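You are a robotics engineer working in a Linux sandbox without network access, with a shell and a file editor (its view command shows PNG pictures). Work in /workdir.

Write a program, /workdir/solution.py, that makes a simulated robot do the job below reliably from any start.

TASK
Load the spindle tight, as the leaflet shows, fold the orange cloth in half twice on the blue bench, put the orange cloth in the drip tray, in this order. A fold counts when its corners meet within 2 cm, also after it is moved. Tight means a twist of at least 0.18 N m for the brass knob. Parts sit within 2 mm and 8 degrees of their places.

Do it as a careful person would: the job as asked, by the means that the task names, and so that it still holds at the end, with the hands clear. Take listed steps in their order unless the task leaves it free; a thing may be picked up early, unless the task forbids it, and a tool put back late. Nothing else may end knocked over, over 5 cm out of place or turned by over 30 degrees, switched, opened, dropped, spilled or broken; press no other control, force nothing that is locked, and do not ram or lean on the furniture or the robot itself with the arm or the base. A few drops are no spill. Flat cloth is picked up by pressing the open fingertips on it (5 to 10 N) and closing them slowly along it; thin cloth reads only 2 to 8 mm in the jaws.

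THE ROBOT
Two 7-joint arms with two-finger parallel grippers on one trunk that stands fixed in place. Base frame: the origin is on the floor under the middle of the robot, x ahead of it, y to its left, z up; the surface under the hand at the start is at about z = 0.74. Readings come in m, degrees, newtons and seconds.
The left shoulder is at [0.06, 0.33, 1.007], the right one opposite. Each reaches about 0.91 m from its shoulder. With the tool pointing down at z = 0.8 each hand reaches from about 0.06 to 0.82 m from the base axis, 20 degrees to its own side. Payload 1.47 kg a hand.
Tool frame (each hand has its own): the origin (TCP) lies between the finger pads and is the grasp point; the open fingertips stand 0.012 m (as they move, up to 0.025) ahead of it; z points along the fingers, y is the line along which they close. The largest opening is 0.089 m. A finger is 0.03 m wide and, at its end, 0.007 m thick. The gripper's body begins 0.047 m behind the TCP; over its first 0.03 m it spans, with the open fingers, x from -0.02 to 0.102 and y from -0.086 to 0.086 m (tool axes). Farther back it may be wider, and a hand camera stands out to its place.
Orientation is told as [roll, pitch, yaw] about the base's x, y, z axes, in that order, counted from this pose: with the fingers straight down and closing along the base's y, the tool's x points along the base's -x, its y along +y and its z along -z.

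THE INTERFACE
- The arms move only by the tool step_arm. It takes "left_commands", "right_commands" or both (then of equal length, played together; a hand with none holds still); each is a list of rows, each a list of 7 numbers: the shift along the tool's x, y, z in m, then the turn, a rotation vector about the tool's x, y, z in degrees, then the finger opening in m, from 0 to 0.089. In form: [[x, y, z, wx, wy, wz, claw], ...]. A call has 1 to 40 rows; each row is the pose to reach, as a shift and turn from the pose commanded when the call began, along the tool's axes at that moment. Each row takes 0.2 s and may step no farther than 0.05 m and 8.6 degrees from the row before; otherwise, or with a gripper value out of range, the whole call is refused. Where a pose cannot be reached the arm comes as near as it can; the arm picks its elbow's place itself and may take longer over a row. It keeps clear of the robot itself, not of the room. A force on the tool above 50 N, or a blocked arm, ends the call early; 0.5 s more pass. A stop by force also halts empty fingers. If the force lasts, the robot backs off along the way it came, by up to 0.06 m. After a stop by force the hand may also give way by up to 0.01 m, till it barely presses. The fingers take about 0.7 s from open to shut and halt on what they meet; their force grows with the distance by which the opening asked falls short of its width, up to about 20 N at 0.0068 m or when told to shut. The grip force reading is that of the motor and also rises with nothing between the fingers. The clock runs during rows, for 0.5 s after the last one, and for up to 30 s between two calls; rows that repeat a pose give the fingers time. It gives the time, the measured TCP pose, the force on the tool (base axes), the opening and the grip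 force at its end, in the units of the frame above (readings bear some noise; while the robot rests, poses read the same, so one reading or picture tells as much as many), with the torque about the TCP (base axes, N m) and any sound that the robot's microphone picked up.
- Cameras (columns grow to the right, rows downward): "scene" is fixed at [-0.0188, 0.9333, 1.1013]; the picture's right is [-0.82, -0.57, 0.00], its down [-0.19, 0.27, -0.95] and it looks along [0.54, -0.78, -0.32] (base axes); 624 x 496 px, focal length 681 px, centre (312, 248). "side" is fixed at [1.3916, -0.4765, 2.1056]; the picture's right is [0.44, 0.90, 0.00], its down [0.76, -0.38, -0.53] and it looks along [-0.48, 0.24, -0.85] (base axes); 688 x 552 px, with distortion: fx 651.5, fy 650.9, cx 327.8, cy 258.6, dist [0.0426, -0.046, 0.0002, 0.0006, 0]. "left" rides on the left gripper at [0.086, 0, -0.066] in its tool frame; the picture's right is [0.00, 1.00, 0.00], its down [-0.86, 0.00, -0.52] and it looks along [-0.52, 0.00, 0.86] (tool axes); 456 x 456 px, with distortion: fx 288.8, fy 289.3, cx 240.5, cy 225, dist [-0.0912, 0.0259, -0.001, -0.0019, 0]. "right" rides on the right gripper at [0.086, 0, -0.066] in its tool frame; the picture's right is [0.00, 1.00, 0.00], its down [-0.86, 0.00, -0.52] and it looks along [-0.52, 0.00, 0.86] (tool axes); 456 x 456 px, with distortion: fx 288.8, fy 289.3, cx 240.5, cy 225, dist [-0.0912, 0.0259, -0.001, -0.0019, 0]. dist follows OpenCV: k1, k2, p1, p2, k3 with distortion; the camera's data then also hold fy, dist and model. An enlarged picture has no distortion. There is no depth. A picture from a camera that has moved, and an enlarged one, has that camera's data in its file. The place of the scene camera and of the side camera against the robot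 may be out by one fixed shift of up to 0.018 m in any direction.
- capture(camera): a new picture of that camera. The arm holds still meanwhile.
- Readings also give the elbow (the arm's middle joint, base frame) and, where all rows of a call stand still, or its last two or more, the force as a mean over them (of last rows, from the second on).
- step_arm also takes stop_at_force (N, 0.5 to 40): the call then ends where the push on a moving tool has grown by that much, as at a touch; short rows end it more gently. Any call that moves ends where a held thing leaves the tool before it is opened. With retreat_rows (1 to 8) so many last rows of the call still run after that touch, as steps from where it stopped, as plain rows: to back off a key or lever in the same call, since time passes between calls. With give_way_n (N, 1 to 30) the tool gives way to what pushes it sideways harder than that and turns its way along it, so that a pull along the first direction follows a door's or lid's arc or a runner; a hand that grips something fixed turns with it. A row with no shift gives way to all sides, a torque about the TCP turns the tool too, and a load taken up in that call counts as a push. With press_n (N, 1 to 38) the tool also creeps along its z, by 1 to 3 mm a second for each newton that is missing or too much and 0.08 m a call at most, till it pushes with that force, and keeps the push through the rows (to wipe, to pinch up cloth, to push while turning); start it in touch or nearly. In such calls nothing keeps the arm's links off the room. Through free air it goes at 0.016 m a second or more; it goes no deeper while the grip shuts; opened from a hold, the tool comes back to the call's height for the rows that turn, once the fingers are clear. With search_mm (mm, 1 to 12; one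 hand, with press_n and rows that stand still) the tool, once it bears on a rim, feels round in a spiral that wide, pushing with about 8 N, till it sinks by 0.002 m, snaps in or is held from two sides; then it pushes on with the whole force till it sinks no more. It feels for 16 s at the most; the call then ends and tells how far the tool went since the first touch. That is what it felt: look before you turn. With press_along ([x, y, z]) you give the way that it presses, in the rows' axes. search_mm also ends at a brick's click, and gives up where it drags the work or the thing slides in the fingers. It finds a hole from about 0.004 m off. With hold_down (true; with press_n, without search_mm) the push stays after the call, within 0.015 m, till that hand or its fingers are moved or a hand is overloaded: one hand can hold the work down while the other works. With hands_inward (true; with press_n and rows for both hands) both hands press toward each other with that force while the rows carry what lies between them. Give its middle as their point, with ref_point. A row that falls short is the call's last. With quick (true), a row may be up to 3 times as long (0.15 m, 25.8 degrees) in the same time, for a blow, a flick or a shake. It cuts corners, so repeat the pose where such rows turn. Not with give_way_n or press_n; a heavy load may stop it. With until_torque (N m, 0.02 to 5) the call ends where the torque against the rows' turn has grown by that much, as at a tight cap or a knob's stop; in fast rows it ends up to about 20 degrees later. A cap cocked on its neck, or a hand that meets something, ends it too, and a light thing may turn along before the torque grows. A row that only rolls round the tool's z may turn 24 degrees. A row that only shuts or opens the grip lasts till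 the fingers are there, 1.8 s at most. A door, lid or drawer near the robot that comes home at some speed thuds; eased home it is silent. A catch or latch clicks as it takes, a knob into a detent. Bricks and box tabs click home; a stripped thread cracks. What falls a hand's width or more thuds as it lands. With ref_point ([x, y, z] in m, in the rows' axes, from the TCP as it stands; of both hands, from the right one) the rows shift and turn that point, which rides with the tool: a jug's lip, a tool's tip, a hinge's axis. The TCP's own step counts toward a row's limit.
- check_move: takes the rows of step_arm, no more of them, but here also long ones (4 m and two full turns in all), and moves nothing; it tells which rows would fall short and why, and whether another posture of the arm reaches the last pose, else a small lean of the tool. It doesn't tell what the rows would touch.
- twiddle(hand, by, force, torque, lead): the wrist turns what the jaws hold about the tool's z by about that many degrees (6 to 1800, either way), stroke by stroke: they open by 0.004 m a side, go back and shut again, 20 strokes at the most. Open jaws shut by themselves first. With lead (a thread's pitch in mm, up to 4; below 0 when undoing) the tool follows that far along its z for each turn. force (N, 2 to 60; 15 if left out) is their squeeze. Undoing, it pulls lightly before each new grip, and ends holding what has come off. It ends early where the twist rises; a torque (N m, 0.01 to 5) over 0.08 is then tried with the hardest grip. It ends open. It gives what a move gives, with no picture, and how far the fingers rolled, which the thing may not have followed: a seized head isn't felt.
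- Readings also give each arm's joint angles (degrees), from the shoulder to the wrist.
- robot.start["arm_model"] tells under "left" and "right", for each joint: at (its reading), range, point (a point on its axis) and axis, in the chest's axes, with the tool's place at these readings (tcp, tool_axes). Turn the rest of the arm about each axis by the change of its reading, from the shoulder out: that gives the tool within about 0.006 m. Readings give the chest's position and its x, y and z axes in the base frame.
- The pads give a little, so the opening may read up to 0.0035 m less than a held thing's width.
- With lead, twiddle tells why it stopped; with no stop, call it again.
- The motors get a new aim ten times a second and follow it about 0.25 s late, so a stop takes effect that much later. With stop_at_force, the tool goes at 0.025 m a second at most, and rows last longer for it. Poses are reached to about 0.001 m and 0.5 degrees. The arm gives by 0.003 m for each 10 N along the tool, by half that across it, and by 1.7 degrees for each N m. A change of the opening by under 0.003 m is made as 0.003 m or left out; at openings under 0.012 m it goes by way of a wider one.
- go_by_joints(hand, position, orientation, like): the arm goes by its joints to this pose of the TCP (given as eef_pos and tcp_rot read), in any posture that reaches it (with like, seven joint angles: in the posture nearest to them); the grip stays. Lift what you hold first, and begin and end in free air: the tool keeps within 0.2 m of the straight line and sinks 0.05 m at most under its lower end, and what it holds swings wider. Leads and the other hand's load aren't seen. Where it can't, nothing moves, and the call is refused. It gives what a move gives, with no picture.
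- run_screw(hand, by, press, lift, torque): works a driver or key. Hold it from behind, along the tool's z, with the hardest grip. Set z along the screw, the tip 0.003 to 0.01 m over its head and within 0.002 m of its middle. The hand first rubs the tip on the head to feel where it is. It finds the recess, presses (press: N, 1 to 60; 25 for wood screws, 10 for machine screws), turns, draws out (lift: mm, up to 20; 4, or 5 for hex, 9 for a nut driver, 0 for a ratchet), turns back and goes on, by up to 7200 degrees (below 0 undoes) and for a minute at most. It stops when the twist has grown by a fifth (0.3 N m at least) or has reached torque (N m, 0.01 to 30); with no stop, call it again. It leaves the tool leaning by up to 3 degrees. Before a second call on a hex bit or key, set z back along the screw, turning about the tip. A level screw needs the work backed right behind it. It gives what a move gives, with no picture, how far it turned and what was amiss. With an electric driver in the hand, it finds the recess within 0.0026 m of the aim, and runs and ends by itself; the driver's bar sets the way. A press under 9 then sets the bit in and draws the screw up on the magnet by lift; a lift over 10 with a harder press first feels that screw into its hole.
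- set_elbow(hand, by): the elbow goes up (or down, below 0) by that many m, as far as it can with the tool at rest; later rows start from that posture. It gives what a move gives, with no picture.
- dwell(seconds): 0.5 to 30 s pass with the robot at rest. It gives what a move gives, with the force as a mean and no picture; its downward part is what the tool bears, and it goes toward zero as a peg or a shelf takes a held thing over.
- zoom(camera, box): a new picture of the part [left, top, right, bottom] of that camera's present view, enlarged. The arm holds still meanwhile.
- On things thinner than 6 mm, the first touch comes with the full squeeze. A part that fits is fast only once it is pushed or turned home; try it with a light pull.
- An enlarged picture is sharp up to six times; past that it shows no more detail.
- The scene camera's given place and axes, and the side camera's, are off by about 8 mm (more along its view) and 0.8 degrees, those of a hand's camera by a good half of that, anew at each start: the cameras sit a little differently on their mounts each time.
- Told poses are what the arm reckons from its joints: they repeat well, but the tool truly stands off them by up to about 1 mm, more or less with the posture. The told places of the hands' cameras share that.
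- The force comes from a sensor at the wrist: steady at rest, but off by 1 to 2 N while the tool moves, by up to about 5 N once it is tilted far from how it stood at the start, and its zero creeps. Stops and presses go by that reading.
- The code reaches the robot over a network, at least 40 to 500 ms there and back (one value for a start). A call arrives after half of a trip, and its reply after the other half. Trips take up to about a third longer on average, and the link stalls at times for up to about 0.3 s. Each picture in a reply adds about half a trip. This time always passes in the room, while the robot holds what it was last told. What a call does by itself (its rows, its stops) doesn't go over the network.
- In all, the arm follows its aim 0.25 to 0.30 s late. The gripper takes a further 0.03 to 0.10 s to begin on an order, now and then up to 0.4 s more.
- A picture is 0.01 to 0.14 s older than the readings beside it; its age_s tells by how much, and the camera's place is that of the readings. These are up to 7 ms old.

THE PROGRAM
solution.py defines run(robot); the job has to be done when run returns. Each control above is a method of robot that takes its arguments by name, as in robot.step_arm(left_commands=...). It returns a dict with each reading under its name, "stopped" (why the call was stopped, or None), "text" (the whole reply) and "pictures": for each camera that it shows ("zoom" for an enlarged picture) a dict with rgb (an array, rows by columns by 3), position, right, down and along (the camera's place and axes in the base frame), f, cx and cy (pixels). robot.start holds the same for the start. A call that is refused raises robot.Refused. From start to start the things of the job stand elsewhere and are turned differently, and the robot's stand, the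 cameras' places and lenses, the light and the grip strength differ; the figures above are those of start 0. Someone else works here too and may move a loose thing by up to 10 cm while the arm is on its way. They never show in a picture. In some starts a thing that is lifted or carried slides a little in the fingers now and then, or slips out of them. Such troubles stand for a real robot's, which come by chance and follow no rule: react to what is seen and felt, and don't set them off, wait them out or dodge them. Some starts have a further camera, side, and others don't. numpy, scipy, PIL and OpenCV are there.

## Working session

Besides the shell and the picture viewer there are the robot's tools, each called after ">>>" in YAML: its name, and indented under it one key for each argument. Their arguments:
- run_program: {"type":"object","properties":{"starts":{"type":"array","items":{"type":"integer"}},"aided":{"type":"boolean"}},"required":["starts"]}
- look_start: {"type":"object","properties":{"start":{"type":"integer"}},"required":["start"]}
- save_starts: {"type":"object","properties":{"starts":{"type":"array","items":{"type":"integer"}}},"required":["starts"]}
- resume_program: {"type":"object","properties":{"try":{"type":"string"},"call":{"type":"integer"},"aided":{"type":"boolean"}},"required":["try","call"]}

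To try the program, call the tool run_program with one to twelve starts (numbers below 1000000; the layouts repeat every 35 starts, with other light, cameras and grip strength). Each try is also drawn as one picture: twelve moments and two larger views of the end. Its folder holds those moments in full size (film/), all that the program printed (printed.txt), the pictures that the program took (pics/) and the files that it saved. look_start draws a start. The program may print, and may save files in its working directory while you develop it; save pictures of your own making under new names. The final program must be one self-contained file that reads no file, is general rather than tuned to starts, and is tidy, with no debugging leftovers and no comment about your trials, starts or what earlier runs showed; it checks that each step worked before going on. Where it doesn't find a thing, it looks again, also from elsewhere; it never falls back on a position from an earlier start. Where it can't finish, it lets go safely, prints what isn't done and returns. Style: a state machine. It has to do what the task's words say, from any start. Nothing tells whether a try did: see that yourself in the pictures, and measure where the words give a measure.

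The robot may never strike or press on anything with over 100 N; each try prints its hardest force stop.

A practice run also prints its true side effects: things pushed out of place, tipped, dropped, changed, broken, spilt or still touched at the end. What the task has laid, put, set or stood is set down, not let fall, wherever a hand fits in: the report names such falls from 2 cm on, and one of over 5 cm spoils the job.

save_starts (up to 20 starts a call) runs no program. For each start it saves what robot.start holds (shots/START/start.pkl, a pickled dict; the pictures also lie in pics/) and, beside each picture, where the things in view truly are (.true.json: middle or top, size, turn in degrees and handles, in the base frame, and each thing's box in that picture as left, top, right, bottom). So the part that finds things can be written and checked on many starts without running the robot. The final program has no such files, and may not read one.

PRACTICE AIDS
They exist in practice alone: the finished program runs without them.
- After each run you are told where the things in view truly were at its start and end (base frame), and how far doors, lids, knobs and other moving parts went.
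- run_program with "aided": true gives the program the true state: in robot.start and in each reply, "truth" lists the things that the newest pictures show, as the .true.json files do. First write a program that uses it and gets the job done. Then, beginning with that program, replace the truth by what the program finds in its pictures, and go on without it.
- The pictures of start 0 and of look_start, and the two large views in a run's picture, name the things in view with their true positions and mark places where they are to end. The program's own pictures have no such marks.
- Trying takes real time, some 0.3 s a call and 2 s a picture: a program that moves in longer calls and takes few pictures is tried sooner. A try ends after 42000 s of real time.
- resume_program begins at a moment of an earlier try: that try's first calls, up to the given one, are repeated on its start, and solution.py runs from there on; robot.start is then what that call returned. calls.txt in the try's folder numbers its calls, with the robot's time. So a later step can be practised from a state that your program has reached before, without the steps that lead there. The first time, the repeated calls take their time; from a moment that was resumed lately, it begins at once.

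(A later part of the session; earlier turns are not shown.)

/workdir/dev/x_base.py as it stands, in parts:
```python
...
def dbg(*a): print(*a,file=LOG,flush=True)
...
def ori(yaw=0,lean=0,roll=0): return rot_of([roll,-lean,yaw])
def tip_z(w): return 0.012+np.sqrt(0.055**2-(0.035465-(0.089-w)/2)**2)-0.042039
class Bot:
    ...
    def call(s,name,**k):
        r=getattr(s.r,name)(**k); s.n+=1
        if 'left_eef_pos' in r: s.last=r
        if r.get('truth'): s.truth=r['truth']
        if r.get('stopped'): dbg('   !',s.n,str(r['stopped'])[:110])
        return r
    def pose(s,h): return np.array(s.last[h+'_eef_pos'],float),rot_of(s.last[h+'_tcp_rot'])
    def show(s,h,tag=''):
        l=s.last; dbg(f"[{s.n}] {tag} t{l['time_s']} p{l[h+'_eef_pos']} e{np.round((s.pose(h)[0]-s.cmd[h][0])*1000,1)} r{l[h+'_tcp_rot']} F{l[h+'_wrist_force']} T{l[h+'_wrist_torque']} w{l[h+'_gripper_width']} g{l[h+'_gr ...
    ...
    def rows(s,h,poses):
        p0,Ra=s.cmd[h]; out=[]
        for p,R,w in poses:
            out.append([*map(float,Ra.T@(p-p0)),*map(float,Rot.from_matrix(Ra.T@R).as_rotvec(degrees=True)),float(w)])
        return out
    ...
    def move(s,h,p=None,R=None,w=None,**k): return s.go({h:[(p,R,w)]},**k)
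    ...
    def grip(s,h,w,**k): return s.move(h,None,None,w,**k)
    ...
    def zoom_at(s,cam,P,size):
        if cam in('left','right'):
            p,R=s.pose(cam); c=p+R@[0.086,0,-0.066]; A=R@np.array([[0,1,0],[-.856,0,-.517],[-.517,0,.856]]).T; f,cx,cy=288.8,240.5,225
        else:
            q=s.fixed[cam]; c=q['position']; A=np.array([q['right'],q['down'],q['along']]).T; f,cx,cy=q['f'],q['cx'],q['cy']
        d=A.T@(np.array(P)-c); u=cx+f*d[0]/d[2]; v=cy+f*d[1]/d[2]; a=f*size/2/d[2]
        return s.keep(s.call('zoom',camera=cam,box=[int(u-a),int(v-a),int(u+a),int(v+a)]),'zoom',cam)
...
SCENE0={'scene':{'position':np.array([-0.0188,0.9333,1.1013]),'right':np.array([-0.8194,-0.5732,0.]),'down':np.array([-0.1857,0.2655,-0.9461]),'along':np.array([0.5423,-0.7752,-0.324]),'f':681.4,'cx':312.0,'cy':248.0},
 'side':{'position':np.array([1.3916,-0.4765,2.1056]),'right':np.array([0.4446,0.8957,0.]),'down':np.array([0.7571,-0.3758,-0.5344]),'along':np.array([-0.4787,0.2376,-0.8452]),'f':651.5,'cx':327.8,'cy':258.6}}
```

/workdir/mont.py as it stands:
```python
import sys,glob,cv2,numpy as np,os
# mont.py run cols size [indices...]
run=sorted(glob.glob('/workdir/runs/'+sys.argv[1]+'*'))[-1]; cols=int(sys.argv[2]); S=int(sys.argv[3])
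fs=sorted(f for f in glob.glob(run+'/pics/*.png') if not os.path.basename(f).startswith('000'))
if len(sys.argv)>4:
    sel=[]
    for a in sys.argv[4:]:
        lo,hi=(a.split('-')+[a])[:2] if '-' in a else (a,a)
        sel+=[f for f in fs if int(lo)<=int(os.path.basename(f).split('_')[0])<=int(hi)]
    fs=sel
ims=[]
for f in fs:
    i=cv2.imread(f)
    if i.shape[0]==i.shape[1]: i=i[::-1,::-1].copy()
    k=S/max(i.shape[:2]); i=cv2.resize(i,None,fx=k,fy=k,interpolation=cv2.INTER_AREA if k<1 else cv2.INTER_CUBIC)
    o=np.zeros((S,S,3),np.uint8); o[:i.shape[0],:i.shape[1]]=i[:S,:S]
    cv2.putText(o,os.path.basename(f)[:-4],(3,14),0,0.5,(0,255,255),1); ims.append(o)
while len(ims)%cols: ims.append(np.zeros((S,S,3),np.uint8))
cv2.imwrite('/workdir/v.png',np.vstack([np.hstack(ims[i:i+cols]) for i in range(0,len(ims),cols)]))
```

>>> run_program:
  starts: [1,8,17,25,30,31,33,34]
  aided: true

```text
start 1: the program ran to its end; ended at 130 s after 40 calls; force stops 0; side effects: none; picture: runs/025_start1/film.png
truly, at the start (base frame, m): dipping spindle middle [0.522, 0.353, 0.795], turned 2.0 degrees; white spacer middle [0.336, 0.17, 0.747], turned -94.0 degrees; large stator middle [0.546, 0.117, 0.75], turned 91.0 degrees; white spacer middle [0.568, 0.232, 0.747], turned -135.0 degrees; medium stator middle [0.338, 0.302, 0.748], turned 107.0 degrees; white spacer middle [0.568, 0.186, 0.747], turned 140.0 degrees; small stator middle [0.482, 0.198, 0.747], turned -11.0 degrees; brass knob middle [0.38, 0.07, 0.751], turned -130.0 degrees; orange cloth middle [0.428, -0.146, 0.741], its own corners [[0.296, 0.014, 0.741], [0.265, -0.273, 0.741], [0.561, -0.305, 0.741], [0.588, -0.023, 0.741]], 100% lying open; blue bench top [0.55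, -0.1, 0.74], turned -90.0 degrees; drip tray top [0.444, -0.431, 0.744], turned -88.0 degrees; drip tray middle [0.444, -0.431, 0.75], turned -88.0 degrees
truly, at the end (base frame, m): dipping spindle middle [0.522, 0.353, 0.795], turned 2.0 degrees; white spacer middle [0.336, 0.17, 0.747], turned -94.0 degrees; large stator middle [0.546, 0.117, 0.75], turned 91.0 degrees; white spacer middle [0.568, 0.232, 0.747], turned -135.0 degrees; medium stator middle [0.338, 0.302, 0.748], turned 107.0 degrees; white spacer middle [0.568, 0.186, 0.747], turned 140.0 degrees; small stator middle [0.482, 0.198, 0.747], turned -11.0 degrees; brass knob middle [0.38, 0.07, 0.751], turned -130.0 degrees; orange cloth middle [0.454, -0.159, 0.744], its own corners [[0.532, -0.094, 0.745], [0.531, -0.097, 0.743], [0.529, -0.107, 0.741], [0.529, -0.097, 0.746]], 27% lying open; blue bench top [0.55, -0.1, 0.74], turned -90.0 degrees; drip tray top [0.444, -0.431, 0.744], turned -88.0 degrees; drip tray middle [0.444, -0.431, 0.75], turned -88.0 degrees

start 8: the program ran to its end; ended at 76 s after 27 calls; force stops 0; side effects: dip cloth is still touched; picture: runs/025_start8/film.png
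truly, at the start (base frame, m): dipping spindle middle [0.332, 0.375, 0.795], turned 40.0 degrees; white spacer middle [0.312, 0.056, 0.747], turned 179.0 degrees; large stator middle [0.479, 0.334, 0.75], turned 15.0 degrees; white spacer middle [0.423, 0.069, 0.747], turned -41.0 degrees; medium stator middle [0.641, 0.197, 0.748], turned -47.0 degrees; white spacer middle [0.544, 0.111, 0.747], turned -31.0 degrees; small stator middle [0.48, 0.135, 0.747], turned 135.0 degrees; brass knob middle [0.33, 0.218, 0.751], turned 125.0 degrees; orange cloth middle [0.509, -0.127, 0.741], its own corners [[0.345, 0.0, 0.741], [0.377, -0.287, 0.741], [0.673, -0.254, 0.741], [0.638, 0.028, 0.741]], 100% lying open; blue bench top [0.6, -0.1, 0.74], turned -90.0 degrees; drip tray top [0.459, -0.42, 0.744], turned -95.0 degrees; leaflet middle [0.814, 0.193, 0.873], turned -94.0 degrees
truly, at the end (base frame, m): dipping spindle middle [0.332, 0.375, 0.795], turned 40.0 degrees; white spacer middle [0.312, 0.056, 0.747], turned 179.0 degrees; large stator middle [0.479, 0.334, 0.75], turned 15.0 degrees; white spacer middle [0.423, 0.069, 0.747], turned -41.0 degrees; medium stator middle [0.641, 0.197, 0.748], turned -47.0 degrees; white spacer middle [0.544, 0.111, 0.747], turned -31.0 degrees; small stator middle [0.48, 0.135, 0.747], turned 135.0 degrees; brass knob middle [0.33, 0.218, 0.751], turned 125.0 degrees; orange cloth middle [0.493, -0.085, 0.756], its own corners [[0.546, -0.028, 0.741], [0.558, -0.037, 0.741], [0.553, -0.066, 0.741], [0.553, -0.033, 0.744]], 19% lying open; blue bench top [0.6, -0.1, 0.74], turned -90.0 degrees; drip tray top [0.459, -0.42, 0.744], turned -95.0 degrees; drip tray middle [0.459, -0.42, 0.75], turned -95.0 degrees

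start 17: the program ran to its end; ended at 125 s after 40 calls; force stops 0; side effects: none; picture: runs/025_start17/film.png
truly, at the start (base frame, m): dipping spindle middle [0.519, 0.294, 0.795], turned -88.0 degrees; white spacer middle [0.462, 0.075, 0.747], turned -61.0 degrees; large stator middle [0.433, 0.187, 0.75], turned 111.0 degrees; white spacer middle [0.454, 0.119, 0.747], turned -148.0 degrees; medium stator middle [0.579, 0.168, 0.748], turned 136.0 degrees; white spacer middle [0.569, 0.079, 0.747], turned 19.0 degrees; small stator middle [0.368, 0.433, 0.747], turned -110.0 degrees; brass knob middle [0.64, 0.361, 0.751], turned 78.0 degrees; orange cloth middle [0.551, -0.1, 0.741], its own corners [[0.393, 0.034, 0.741], [0.412, -0.254, 0.741], [0.709, -0.235, 0.741], [0.688, 0.048, 0.741]], 100% lying open; blue bench top [0.65, -0.1, 0.74], turned -90.0 degrees; drip tray top [0.479, -0.386, 0.744], turned -85.0 degrees; drip tray middle [0.479, -0.386, 0.75], turned -85.0 degrees
truly, at the end (base frame, m): dipping spindle middle [0.519, 0.294, 0.795], turned -88.0 degrees; white spacer middle [0.462, 0.075, 0.747], turned -61.0 degrees; large stator middle [0.433, 0.187, 0.75], turned 111.0 degrees; white spacer middle [0.454, 0.119, 0.747], turned -148.0 degrees; medium stator middle [0.579, 0.168, 0.748], turned 136.0 degrees; white spacer middle [0.569, 0.079, 0.747], turned 19.0 degrees; small stator middle [0.368, 0.433, 0.747], turned -110.0 degrees; brass knob middle [0.64, 0.361, 0.751], turned 78.0 degrees; orange cloth middle [0.482, -0.106, 0.744], its own corners [[0.548, -0.029, 0.744], [0.546, -0.031, 0.742], [0.547, -0.042, 0.741], [0.545, -0.032, 0.746]], 26% lying open; blue bench top [0.65, -0.1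, 0.74], turned -90.0 degrees; drip tray top [0.479, -0.386, 0.744], turned -85.0 degrees; drip tray middle [0.479, -0.386, 0.75], turned -85.0 degrees; leaflet middle [0.841, 0.126, 0.873], turned -83.0 degrees

start 25: the program ran to its end; ended at 112 s after 40 calls; force stops 0; side effects: none; picture: runs/025_start25/film.png
truly, at the start (base frame, m): dipping spindle middle [0.316, 0.334, 0.795], turned 141.0 degrees; white spacer middle [0.283, 0.144, 0.747], turned -84.0 degrees; large stator middle [0.577, 0.213, 0.75], turned 83.0 degrees; white spacer middle [0.454, 0.249, 0.747], turned -151.0 degrees; medium stator middle [0.541, 0.134, 0.748], turned 93.0 degrees; white spacer middle [0.341, 0.084, 0.747], turned 148.0 degrees; small stator middle [0.521, 0.395, 0.747], turned 19.0 degrees; brass knob middle [0.258, 0.248, 0.751], turned -110.0 degrees; orange cloth middle [0.416, -0.115, 0.741], its own corners [[0.303, 0.059, 0.741], [0.239, -0.222, 0.741], [0.529, -0.289, 0.741], [0.589, -0.012, 0.741]], 100% lying open; blue bench top [0.55, -0.1, 0.74], turned -90.0 degrees; drip tray top [0.498, -0.488, 0.744], turned -116.0 degrees; leaflet middle [0.753, 0.234, 0.873], turned -91.0 degrees
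truly, at the end (base frame, m): dipping spindle middle [0.316, 0.334, 0.795], turned 141.0 degrees; white spacer middle [0.283, 0.144, 0.747], turned -84.0 degrees; large stator middle [0.577, 0.213, 0.75], turned 83.0 degrees; white spacer middle [0.454, 0.249, 0.747], turned -151.0 degrees; medium stator middle [0.541, 0.134, 0.748], turned 93.0 degrees; white spacer middle [0.341, 0.084, 0.747], turned 148.0 degrees; small stator middle [0.521, 0.395, 0.747], turned 19.0 degrees; brass knob middle [0.258, 0.248, 0.751], turned -110.0 degrees; orange cloth middle [0.482, -0.126, 0.747], its own corners [[0.576, -0.106, 0.745], [0.576, -0.11, 0.743], [0.582, -0.133, 0.741], [0.569, -0.107, 0.746]], 27% lying open; blue bench top [0.55, -0.1, 0.74], turned -90.0 degrees; drip tray top [0.498, -0.488, 0.744], turned -116.0 degrees; drip tray middle [0.498, -0.488, 0.75], turned -116.0 degrees

start 30: the program ran to its end; ended at 124 s after 40 calls; force stops 0; side effects: none; picture: runs/025_start30/film.png
truly, at the start (base frame, m): dipping spindle middle [0.314, 0.337, 0.795], turned 168.0 degrees; white spacer middle [0.383, 0.067, 0.747], turned -154.0 degrees; large stator middle [0.59, 0.311, 0.75], turned -145.0 degrees; white spacer middle [0.381, 0.149, 0.747], turned 8.0 degrees; medium stator middle [0.499, 0.256, 0.748], turned -129.0 degrees; white spacer middle [0.483, 0.133, 0.747], turned 180.0 degrees; small stator middle [0.432, 0.197, 0.747], turned -20.0 degrees; brass knob middle [0.559, 0.132, 0.751], turned 100.0 degrees; orange cloth middle [0.419, -0.096, 0.741], its own corners [[0.265, 0.043, 0.741], [0.276, -0.246, 0.741], [0.573, -0.235, 0.741], [0.56, 0.049, 0.741]], 100% lying open; blue bench top [0.6, -0.1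, 0.74], turned -90.0 degrees; drip tray top [0.495, -0.416, 0.744], turned -62.0 degrees; drip tray middle [0.495, -0.416, 0.75], turned -62.0 degrees; leaflet middle [0.767, 0.119, 0.873], turned -92.0 degrees
truly, at the end (base frame, m): dipping spindle middle [0.314, 0.337, 0.795], turned 168.0 degrees; white spacer middle [0.383, 0.067, 0.747], turned -154.0 degrees; large stator middle [0.59, 0.311, 0.75], turned -145.0 degrees; white spacer middle [0.381, 0.149, 0.747], turned 8.0 degrees; medium stator middle [0.499, 0.256, 0.748], turned -129.0 degrees; white spacer middle [0.483, 0.133, 0.747], turned 180.0 degrees; small stator middle [0.432, 0.197, 0.747], turned -20.0 degrees; brass knob middle [0.559, 0.132, 0.751], turned 100.0 degrees; orange cloth middle [0.448, -0.08, 0.743], its own corners [[0.515, -0.005, 0.745], [0.514, -0.007, 0.743], [0.515, -0.014, 0.741], [0.515, -0.013, 0.746]], 27% lying open; blue bench top [0.6, -0.1, 0.74], turned -90.0 degrees; drip tray top [0.495, -0.416, 0.744], turned -62.0 degrees; drip tray middle [0.495, -0.416, 0.75], turned -62.0 degrees; leaflet middle [0.767, 0.119, 0.873], turned -92.0 degrees

start 31: the program ran to its end; ended at 103 s after 33 calls; force stops 0; side effects: dip cloth is still touched; picture: runs/025_start31/film.png
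truly, at the start (base frame, m): dipping spindle middle [0.373, 0.436, 0.795], turned 19.0 degrees; white spacer middle [0.583, 0.433, 0.747], turned 55.0 degrees; large stator middle [0.527, 0.159, 0.75], turned -33.0 degrees; white spacer middle [0.526, 0.266, 0.747], turned 124.0 degrees; medium stator middle [0.519, 0.378, 0.748], turned -105.0 degrees; white spacer middle [0.676, 0.103, 0.747], turned -177.0 degrees; small stator middle [0.466, 0.265, 0.747], turned 48.0 degrees; brass knob middle [0.579, 0.311, 0.751], turned 109.0 degrees; orange cloth middle [0.56, -0.088, 0.741], its own corners [[0.388, 0.027, 0.741], [0.44, -0.256, 0.741], [0.733, -0.203, 0.741], [0.679, 0.075, 0.741]], 100% lying open; blue bench top [0.65, -0.05, 0.74], turned -90.0 degrees; drip tray top [0.509, -0.398, 0.744], turned -64.0 degrees; drip tray middle [0.509, -0.398, 0.75], turned -64.0 degrees
truly, at the end (base frame, m): dipping spindle middle [0.373, 0.436, 0.795], turned 19.0 degrees; white spacer middle [0.583, 0.433, 0.747], turned 55.0 degrees; large stator middle [0.527, 0.159, 0.75], turned -33.0 degrees; white spacer middle [0.526, 0.266, 0.747], turned 124.0 degrees; medium stator middle [0.519, 0.378, 0.748], turned -105.0 degrees; white spacer middle [0.676, 0.103, 0.747], turned -177.0 degrees; small stator middle [0.466, 0.265, 0.747], turned 48.0 degrees; brass knob middle [0.579, 0.311, 0.751], turned 109.0 degrees; orange cloth middle [0.507, -0.063, 0.748], its own corners [[0.582, 0.004, 0.745], [0.587, -0.001, 0.743], [0.58, -0.006, 0.741], [0.577, -0.004, 0.746]], 26% lying open; blue bench top [0.65, -0.05, 0.74], turned -90.0 degrees; drip tray top [0.509, -0.398, 0.744], turned -64.0 degrees; drip tray middle [0.509, -0.398, 0.75], turned -64.0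 degrees

start 33: the program ran to its end; ended at 108 s after 40 calls; force stops 0; side effects: none; picture: runs/025_start33/film.png
truly, at the start (base frame, m): dipping spindle middle [0.535, 0.353, 0.795], turned 107.0 degrees; white spacer middle [0.399, 0.38, 0.747], turned 149.0 degrees; large stator middle [0.541, 0.251, 0.75], turned 124.0 degrees; white spacer middle [0.258, 0.32, 0.747], turned -22.0 degrees; medium stator middle [0.312, 0.308, 0.748], turned -92.0 degrees; white spacer middle [0.563, 0.179, 0.747], turned -107.0 degrees; small stator middle [0.31, 0.148, 0.747], turned 68.0 degrees; brass knob middle [0.372, 0.291, 0.751], turned 34.0 degrees; orange cloth middle [0.443, -0.077, 0.741], its own corners [[0.295, 0.069, 0.741], [0.293, -0.22, 0.741], [0.591, -0.222, 0.741], [0.59, 0.062, 0.741]], 98% lying open; blue bench top [0.55, -0.05, 0.74], turned -90.0 degrees; drip tray top [0.387, -0.427, 0.744], turned -94.0 degrees; leaflet middle [0.73, 0.255, 0.873], turned -93.0 degrees
truly, at the end (base frame, m): dipping spindle middle [0.535, 0.353, 0.795], turned 107.0 degrees; white spacer middle [0.399, 0.38, 0.747], turned 149.0 degrees; large stator middle [0.541, 0.251, 0.75], turned 124.0 degrees; white spacer middle [0.258, 0.32, 0.747], turned -22.0 degrees; medium stator middle [0.312, 0.308, 0.748], turned -92.0 degrees; white spacer middle [0.563, 0.179, 0.747], turned -107.0 degrees; small stator middle [0.31, 0.148, 0.747], turned 68.0 degrees; brass knob middle [0.372, 0.291, 0.751], turned 34.0 degrees; orange cloth middle [0.471, -0.086, 0.744], its own corners [[0.542, -0.012, 0.744], [0.539, -0.016, 0.743], [0.54, -0.027, 0.741], [0.54, -0.017, 0.746]], 26% lying open; blue bench top [0.55, -0.05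, 0.74], turned -90.0 degrees; drip tray top [0.387, -0.427, 0.744], turned -94.0 degrees; drip tray middle [0.387, -0.427, 0.75], turned -94.0 degrees

start 34: the program ran to its end; ended at 109 s after 40 calls; force stops 0; side effects: none; picture: runs/025_start34/film.png
truly, at the start (base frame, m): dipping spindle middle [0.431, 0.261, 0.795], turned -48.0 degrees; white spacer middle [0.605, 0.191, 0.747], turned -63.0 degrees; large stator middle [0.618, 0.25, 0.75], turned 170.0 degrees; white spacer middle [0.348, 0.228, 0.747], turned 137.0 degrees; medium stator middle [0.495, 0.386, 0.748], turned -151.0 degrees; white spacer middle [0.471, 0.136, 0.747], turned -30.0 degrees; small stator middle [0.398, 0.147, 0.747], turned 155.0 degrees; brass knob middle [0.608, 0.146, 0.751], turned -106.0 degrees; orange cloth middle [0.49, -0.078, 0.741], its own corners [[0.329, 0.052, 0.741], [0.355, -0.235, 0.741], [0.652, -0.208, 0.741], [0.623, 0.075, 0.741]], 100% lying open; blue bench top [0.65, -0.05, 0.74], turned -90.0 degrees; drip tray top [0.59, -0.376, 0.744], turned -72.0 degrees; drip tray middle [0.59, -0.376, 0.75], turned -72.0 degrees
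truly, at the end (base frame, m): dipping spindle middle [0.431, 0.261, 0.795], turned -48.0 degrees; white spacer middle [0.605, 0.191, 0.747], turned -63.0 degrees; large stator middle [0.618, 0.25, 0.75], turned 170.0 degrees; white spacer middle [0.348, 0.228, 0.747], turned 137.0 degrees; medium stator middle [0.495, 0.386, 0.748], turned -151.0 degrees; white spacer middle [0.471, 0.136, 0.747], turned -30.0 degrees; small stator middle [0.398, 0.147, 0.747], turned 155.0 degrees; brass knob middle [0.608, 0.146, 0.751], turned -106.0 degrees; orange cloth middle [0.501, -0.038, 0.748], its own corners [[0.591, 0.007, 0.741], [0.582, 0.008, 0.741], [0.581, -0.038, 0.741], [0.585, 0.006, 0.744]], 26% lying open; blue bench top [0.65, -0.05, 0.74], turned -90.0 degrees; drip tray top [0.59, -0.376, 0.744], turned -72.0 degrees; drip tray middle [0.59, -0.376, 0.75], turned -72.0 degrees; leaflet middle [0.831, 0.161, 0.873], turned -100.0 degrees
```

```bash
cd /workdir; ./rep 025 1,-1 220 4 | tr '\n' ';' | sed 's/#/\n#/g'
```

```text
# 1 {lean:18,p:5,W:0.04,ins:0.0,a:0.145};w [(0.0036,22.5),(0.0064,8.9)];hang -1 0 3 | -6 -9 5 | 16 16 22 28 17;D -4 1 1 | -1 -13 -5 | 13;F -4 -1 1 | -2 -15 -6 | 16;G -4 -2 0 | -2 -14 -5 | 15;H -2 -1 2 | -1 -11 -9 | 12;I -2 -1 -2 | -2 -14 -3 | 15;J -1 -1 -3 | -3 -13 -3 | 14;done2 -1 -1 -3 | -3 -13 -3 | 14;
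# 8 {lean:18,p:5,W:0.04,ins:0.0,a:0.149};w [(0.0,22.4),(0.0052,27.4)];hang -1 3 -22 | -9 -24 24 | 24 23 28 36 55;F -2 0 1 | -5 -20 -8 | 20;G 5 0 6 | -10 -63 -10 | 63;OFF 27 left 0.02 1 [63.6,74.9,15.9,33.0,-41.6,105.0,-107.2] ['left hand out of reach,approached as far as the ;
# 17 {lean:18,p:5,W:0.04,ins:0.0,a:0.145};w [(0.0036,28.1),(0.0056,20.1)];hang -1 -5 0 | -9 -12 5 | 19 19 22 29 19;G -6 -3 -2 | -3 -14 -4 | 14;H -1 0 0 | -2 -12 -8 | 12;I -3 -2 -3 | -2 -12 -4 | 12;J 0 0 -2 | -3 -12 -4 | 12;D -2 -1 -2 | -3 -13 -4 | 13;F -2 -2 -3 | -3 -13 -4 | 13;done2 -2 -2 -3 | -2 -13 -3 | 13;
# 25 {lean:18,p:5,W:0.04,ins:0.0,a:0.149};w [(0.0,20.2),(0.0051,24.8)];hang 1 -5 -33 | -17 -32 44 | 30 32 35 44 82;H 2 14 -11 | -4 -23 -6 | 31;I 1 14 -9 | -3 -21 -2 | 30;J 5 17 -7 | -7 -28 -4 | 34;D 3 12 -7 | -5 -26 -6 | 29;F 1 10 -8 | -3 -21 -6 | 24;G 1 12 -8 | -4 -24 -4 | 29;done2 1 12 -7 | -4 -25 -3 | 29;
# 30 {lean:18,p:5,W:0.04,ins:0.0,a:0.145};w [(0.0035,22.9),(0.0048,27.3)];hang -1 -3 2 | -6 -14 8 | 21 20 24 32 24;I -5 -1 -2 | -2 -12 -5 | 12;J -4 -1 -3 | -3 -12 -4 | 13;D -3 -2 -3 | -3 -11 -4 | 12;F -2 -1 -1 | -4 -11 -5 | 12;G -3 -2 -2 | -3 -11 -4 | 12;H -1 0 0 | -2 -9 -8 | 10;done2 -1 0 0 | -2 -9 -8 | 10;
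# 31 {lean:18,p:5,W:0.04,ins:0.0,a:0.149};w [(0.0,20.3),(0.0052,24.9)];hang 4 4 -26 | -11 -21 22 | 27 30 36 37 52;J -1 -1 -7 | -3 -12 -5 | 12;D -1 -4 -9 | -4 -8 -4 | 10;F 6 2 -8 | -9 -16 -6 | 16;G 2 -2 -8 | -4 -10 -5 | 11;OFF 33 left 0.019 0 [64.8,79.7,2.0,24.6,-29.7,106.9,-111.8] ['left hand out of reach,approached as far as the ;
# 33 {lean:18,p:5,W:0.04,ins:0.0,a:0.145};w [(0.0036,27.8),(0.0061,11.3)];hang -2 -2 3 | -9 -11 5 | 17 16 21 29 20;D -7 -3 -1 | -3 -13 -5 | 14;F -6 -4 -1 | -3 -13 -5 | 14;G -5 -4 -1 | -3 -14 -5 | 15;H -4 -3 1 | -1 -12 -10 | 13;I -3 -2 -2 | -3 -14 -5 | 14;J -2 -2 -2 | -3 -15 -5 | 15;done2 -3 -2 -2 | -4 -15 -5 | 15;
# 34 {lean:18,p:5,W:0.04,ins:0.0,a:0.149};w [(0.0,16.0),(0.0053,19.7)];hang 1 4 -29 | -5 -22 21 | 27 29 34 36 55;F -3 -2 -6 | -2 -14 -4 | 14;G -1 -4 -8 | -3 -9 1 | 11;H -3 -7 -6 | -2 -7 -7 | 10;I 0 8 -13 | -4 -23 0 | 32;J 0 -8 -6 | -4 -46 -4 | 47;D -9 -14 -8 | 2 -44 -2 | 46;done2 -9 -14 -6 | 2 -44 0 | 46;
```

```bash
cd /workdir; wc -l runs/009_start0/calls.txt; sed -n '96,99p;128,137p' runs/009_start0/calls.txt; cat > dev/e21.py <<'E'
def run(robot):
    H='left'; robot.start=robot.dwell(seconds=0.5)
    b=Bot(robot); b.w[H]=0.036; b.fixed=SCENE0; sp=np.array([0.5605,0.1308,0.865]); b.show(H)
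    def tr():
        b.zoom_at('scene',[sp[0],sp[1],0.83],0.14)
        dbg('    ',[(t['name'][:5],t['centre'],t['yaw'],t['tilt']) for t in b.truth if t['name'] in('dipping spindle','brass knob')])
    def turn(a,step,w,hold=0,**k):
        n=int(np.ceil(abs(a)/step)); rows=[[0,0,0,0,0,a*(i+1)/n,w] for i in range(n)]
        b.call('step_arm',left_commands=rows+[rows[-1]]*hold,**k); b.cmd[H]=b.pose(H); l=b.last; dbg('turn',a,l[H+'_eef_pos'],l[H+'_tcp_rot'],l[H+'_wrist_force'],l[H+'_wrist_torque'],l[H+'_gripper_width'])
    tr(); R=ori(150); w=0.008
    b.move(H,[*sp[:2],0.91],R,0.036); b.grip(H,w,hold=2); b.move(H,[*sp[:2],0.864+0.002+tip_z(w)],R,w,v=0.01)
    turn(0.01,1,w,hold=10,press_n=30); tr()
    for i in range(7): turn(6,2,w,press_n=30)
    tr()
E
./mk e21
```

```text
162 runs/009_start0/calls.txt
96 146.5 s step_arm
97 146.6 s zoom
98 147.8 s dwell
99 149.1 s step_arm
128 218.0 s step_arm
129 221.0 s step_arm
130 222.0 s step_arm
131 223.5 s step_arm
132 223.6 s zoom
133 224.7 s step_arm
134 225.9 s step_arm
135 227.2 s step_arm
136 229.2 s step_arm
137 230.4 s step_arm
```

>>> resume_program:
  try: "009_start0"
  call: 134
  aided: true

```text
start 0: the program ran to its end; ended at 243 s after 15 calls; force stops 0; side effects: dip knob is still touched; picture: runs/026_start0/film.png
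truly, at the start (base frame, m): dipping spindle middle [0.558, 0.13, 0.795], turned -176.0 degrees; white spacer middle [0.641, 0.12, 0.747], turned -160.0 degrees; large stator middle [0.415, 0.253, 0.75], turned 59.0 degrees; white spacer middle [0.626, 0.206, 0.747], turned 55.0 degrees; medium stator middle [0.47, 0.134, 0.748], turned 82.0 degrees; white spacer middle [0.566, 0.404, 0.747], turned -103.0 degrees; small stator middle [0.426, 0.331, 0.747], turned -12.0 degrees; brass knob middle [0.355, 0.401, 0.751], turned -77.0 degrees; orange cloth middle [0.455, -0.135, 0.741], its own corners [[0.314, 0.017, 0.741], [0.299, -0.271, 0.741], [0.596, -0.287, 0.741], [0.608, -0.003, 0.741]], 100% lying open; blue bench top [0.6, -0.1, 0.74], turned -90.0 degrees; drip tray top [0.495, -0.453, 0.744], turned -82.0 degrees; leaflet middle [0.816, 0.261, 0.873], turned -89.0 degrees; drip tray middle [0.495, -0.453, 0.75], turned -82.0 degrees
truly, at the end (base frame, m): dipping spindle middle [0.565, 0.13, 0.795], turned 107.0 degrees; white spacer middle [0.565, 0.13, 0.82], turned 28.0 degrees; large stator middle [0.565, 0.13, 0.772], turned -20.0 degrees; white spacer middle [0.565, 0.13, 0.789], turned 9.0 degrees; medium stator middle [0.565, 0.13, 0.804], turned 1.0 degrees; white spacer middle [0.564, 0.13, 0.755], turned 179.0 degrees; small stator middle [0.565, 0.13, 0.834], turned -93.0 degrees; brass knob middle [0.565, 0.13, 0.853], turned 66.0 degrees; orange cloth middle [0.455, -0.135, 0.741], its own corners [[0.314, 0.017, 0.741], [0.299, -0.271, 0.741], [0.596, -0.287, 0.741], [0.608, -0.003, 0.741]], 100% lying open; blue bench top [0.6, -0.1, 0.74], turned -90.0 degrees; drip tray top [0.495, -0.453, 0.744], turned -82.0 degrees; leaflet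 middle [0.816, 0.261, 0.873], turned -89.0 degrees; drip tray middle [0.495, -0.453, 0.75], turned -82.0 degrees
```

```bash
cd /workdir; ./dbgs 1
```

```text
## 026_start0
[0]  t227.0 p[0.5596, 0.1309, 0.8771] r[-0.1, 0.1, 120.0] F[-0.1, 0.2, 0.2] T[-0.02, -0.01, 0.01] w0.036 g0.1  []
     [('dippi', [0.561, 0.131, 0.795], 112.0, 0), ('brass', [0.561, 0.131, 0.853], 90.0, 0)]
turn 0.01 [0.5613, 0.1289, 0.8898] [-0.3, -0.1, 149.9] [-7.5, 6.9, 30.7] [0.24, 0.36, 0.01] 0.0089
     [('dippi', [0.562, 0.131, 0.795], 112.0, 0), ('brass', [0.562, 0.13, 0.853], 90.0, 0)]
turn 6 [0.562, 0.1288, 0.8897] [-0.4, 0.1, 144.2] [-7.6, 7.0, 31.6] [0.31, 0.36, 0.06] 0.0089
turn 6 [0.5624, 0.1293, 0.8896] [-0.2, 0.1, 138.1] [-5.2, 6.4, 28.4] [0.23, 0.22, 0.09] 0.0084
turn 6 [0.5629, 0.1292, 0.8897] [-0.3, 0.3, 132.3] [-3.0, 4.9, 29.3] [0.33, 0.24, 0.1] 0.0084
turn 6 [0.5625, 0.1283, 0.8896] [-0.4, 0.1, 126.5] [-4.1, 4.2, 30.8] [0.25, 0.23, 0.13] 0.0079
turn 6 [0.5631, 0.1279, 0.8894] [-0.3, 0.1, 120.3] [-4.7, 4.8, 30.5] [0.2, 0.28, 0.14] 0.0079
turn 6 [0.563, 0.1274, 0.8895] [-0.3, 0.3, 114.3] [-2.7, 3.4, 29.7] [0.31, 0.22, 0.13] 0.0079
turn 6 [0.5628, 0.1266, 0.8898] [-0.3, 0.4, 108.3] [-2.7, 2.6, 29.5] [0.27, 0.24, 0.15] 0.0079
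     [('dippi', [0.565, 0.13, 0.795], 107.0, 0), ('brass', [0.565, 0.13, 0.853], 66.0, 0)]
```

```bash
cd /workdir; python3 - <<'E'
s=open('dev/e21.py').read()
a=s.index("    tr(); R=ori(150)")
s=s[:a]+'''    R=ori(150); b.move(H,[*sp[:2],0.8785],R,0.036); b.grip(H,0.0); 
    turn(0.01,1,0.0,hold=8,press_n=24); tr()
    for i in range(8): turn(6,2,0.0,press_n=24)
    tr(); dbg(b.last['text'][-300:])
'''
open('dev/e22.py','w').write(s)
E
./mk e22
```

```text
(no output)
```

>>> resume_program:
  try: "009_start0"
  call: 134
  aided: true

```text
start 0: the program ran to its end; ended at 242 s after 14 calls; force stops 0; side effects: dip small is still touched; dip knob is still touched; picture: runs/027_start0/film.png
truly, at the start (base frame, m): dipping spindle middle [0.558, 0.13, 0.795], turned -176.0 degrees; white spacer middle [0.641, 0.12, 0.747], turned -160.0 degrees; large stator middle [0.415, 0.253, 0.75], turned 59.0 degrees; white spacer middle [0.626, 0.206, 0.747], turned 55.0 degrees; medium stator middle [0.47, 0.134, 0.748], turned 82.0 degrees; white spacer middle [0.566, 0.404, 0.747], turned -103.0 degrees; small stator middle [0.426, 0.331, 0.747], turned -12.0 degrees; brass knob middle [0.355, 0.401, 0.751], turned -77.0 degrees; orange cloth middle [0.455, -0.135, 0.741], its own corners [[0.314, 0.017, 0.741], [0.299, -0.271, 0.741], [0.596, -0.287, 0.741], [0.608, -0.003, 0.741]], 100% lying open; blue bench top [0.6, -0.1, 0.74], turned -90.0 degrees; drip tray top [0.495, -0.453, 0.744], turned -82.0 degrees; leaflet middle [0.816, 0.261, 0.873], turned -89.0 degrees; drip tray middle [0.495, -0.453, 0.75], turned -82.0 degrees
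truly, at the end (base frame, m): dipping spindle middle [0.562, 0.13, 0.795], turned 109.0 degrees; white spacer middle [0.562, 0.13, 0.82], turned -7.0 degrees; large stator middle [0.562, 0.129, 0.772], turned -23.0 degrees; white spacer middle [0.562, 0.13, 0.789], turned 4.0 degrees; medium stator middle [0.562, 0.13, 0.804], turned -7.0 degrees; white spacer middle [0.562, 0.13, 0.755], turned 179.0 degrees; small stator middle [0.562, 0.13, 0.834], turned -127.0 degrees; brass knob middle [0.562, 0.129, 0.853], turned 44.0 degrees; orange cloth middle [0.455, -0.135, 0.741], its own corners [[0.314, 0.017, 0.741], [0.299, -0.271, 0.741], [0.596, -0.287, 0.741], [0.608, -0.003, 0.741]], 100% lying open; blue bench top [0.6, -0.1, 0.74], turned -90.0 degrees; drip tray top [0.495, -0.453, 0.744], turned -82.0 degrees; leaflet middle [0.816, 0.261, 0.873], turned -89.0 degrees; drip tray middle [0.495, -0.453, 0.75], turned -82.0 degrees
```

```bash
cd /workdir; ./dbgs 1 | head -14; python3 mont.py 027 2 500; python3 - <<'E'
import pickle,numpy as np
s=pickle.load(open('/workdir/shots/0/start.pkl','rb'))
m=s['arm_model']['left']; print(m if not isinstance(m,dict) else {k:(v if k!='joints' else '') for k,v in m.items()})
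if isinstance(m,dict) and 'joints' in m:
    for j in m['joints']: print(j)
E
```

```text
## 027_start0
[0]  t227.0 p[0.5596, 0.1309, 0.8771] r[-0.1, 0.1, 120.0] F[-0.1, 0.2, 0.2] T[-0.02, -0.01, 0.01] w0.036 g0.1  []
turn 0.01 [0.5628, 0.1296, 0.8685] [-0.3, 0.4, 150.0] [-0.1, 4.7, 19.1] [0.09, 0.06, -0.02] 0.0259
     [('dippi', [0.561, 0.131, 0.795], 112.0, 0), ('brass', [0.561, 0.131, 0.853], 90.0, 0)]
turn 6 [0.5629, 0.1293, 0.8666] [-0.1, 0.3, 144.0] [-0.7, 4.7, 22.2] [0.01, 0.11, 0.05] 0.0259
turn 6 [0.5629, 0.129, 0.8666] [-0.1, 0.3, 138.2] [-0.4, 4.7, 23.2] [0.09, 0.15, 0.04] 0.0259
turn 6 [0.5632, 0.1286, 0.8667] [-0.1, 0.3, 132.1] [-2.3, 4.2, 23.9] [0.15, 0.08, 0.09] 0.0259
turn 6 [0.5633, 0.1282, 0.8667] [-0.1, 0.4, 126.1] [-0.5, 2.9, 22.5] [0.13, 0.14, 0.06] 0.0259
turn 6 [0.5632, 0.1278, 0.8667] [-0.1, 0.4, 120.2] [-0.9, 3.1, 24.3] [0.11, 0.15, 0.07] 0.0259
turn 6 [0.5629, 0.1276, 0.8667] [-0.2, 0.4, 114.2] [0.2, 2.2, 22.7] [0.0, 0.32, 0.1] 0.0259
turn 6 [0.5628, 0.1273, 0.8666] [-0.2, 0.4, 108.2] [0.3, 2.6, 22.4] [0.0, 0.35, 0.07] 0.0259
turn 6 [0.5628, 0.1274, 0.8665] [-0.2, 0.4, 102.1] [-1.6, 2.5, 24.3] [0.0, 0.34, 0.11] 0.0259
     [('dippi', [0.562, 0.13, 0.795], 109.0, 0), ('brass', [0.562, 0.129, 0.853], 44.0, 0)]
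grip_force: 0.0
{'at': [116.62, -52.92, -82.18, 95.21, -52.33, 93.04, -144.41], 'range': [[-175.0, 175.0], [-116.0, 118.0], [-175.0, 175.0], [-3.0, 181.0], [-175.0, 175.0], [-95.0, 178.0], [-175.0, 175.0]], 'point': [[0.06, 0.33, 0.0], [0.06, 0.33, 0.0], [0.1648, 0.539, 0.1766], [0.2093, 0.5118, 0.1823], [0.5213, 0.3646, 0.2479], [0.5213, 0.3646, 0.2479], [0.5832, 0.3204, 0.1509]], 'axis': [[0.0, 0.0, -1.0], [0.894, -0.4481, 0.0], [-0.3575, -0.7132, -0.6029], [0.3893, 0.473, -0.7904], [-0.8129, 0.5799, -0.0533], [0.5808, 0.8141, 0.0], [-0.0002, 0.0001, 1.0]], 'slides': [False, False, False, False, False, False, False], 'tcp': [0.5832, 0.3204, 0.0011], 'tool_axes': [[-1.0, -0.0014, -0.0002], [-0.0014, 1.0, -0.0001], [0.0002, -0.0001, -1.0]]}
```

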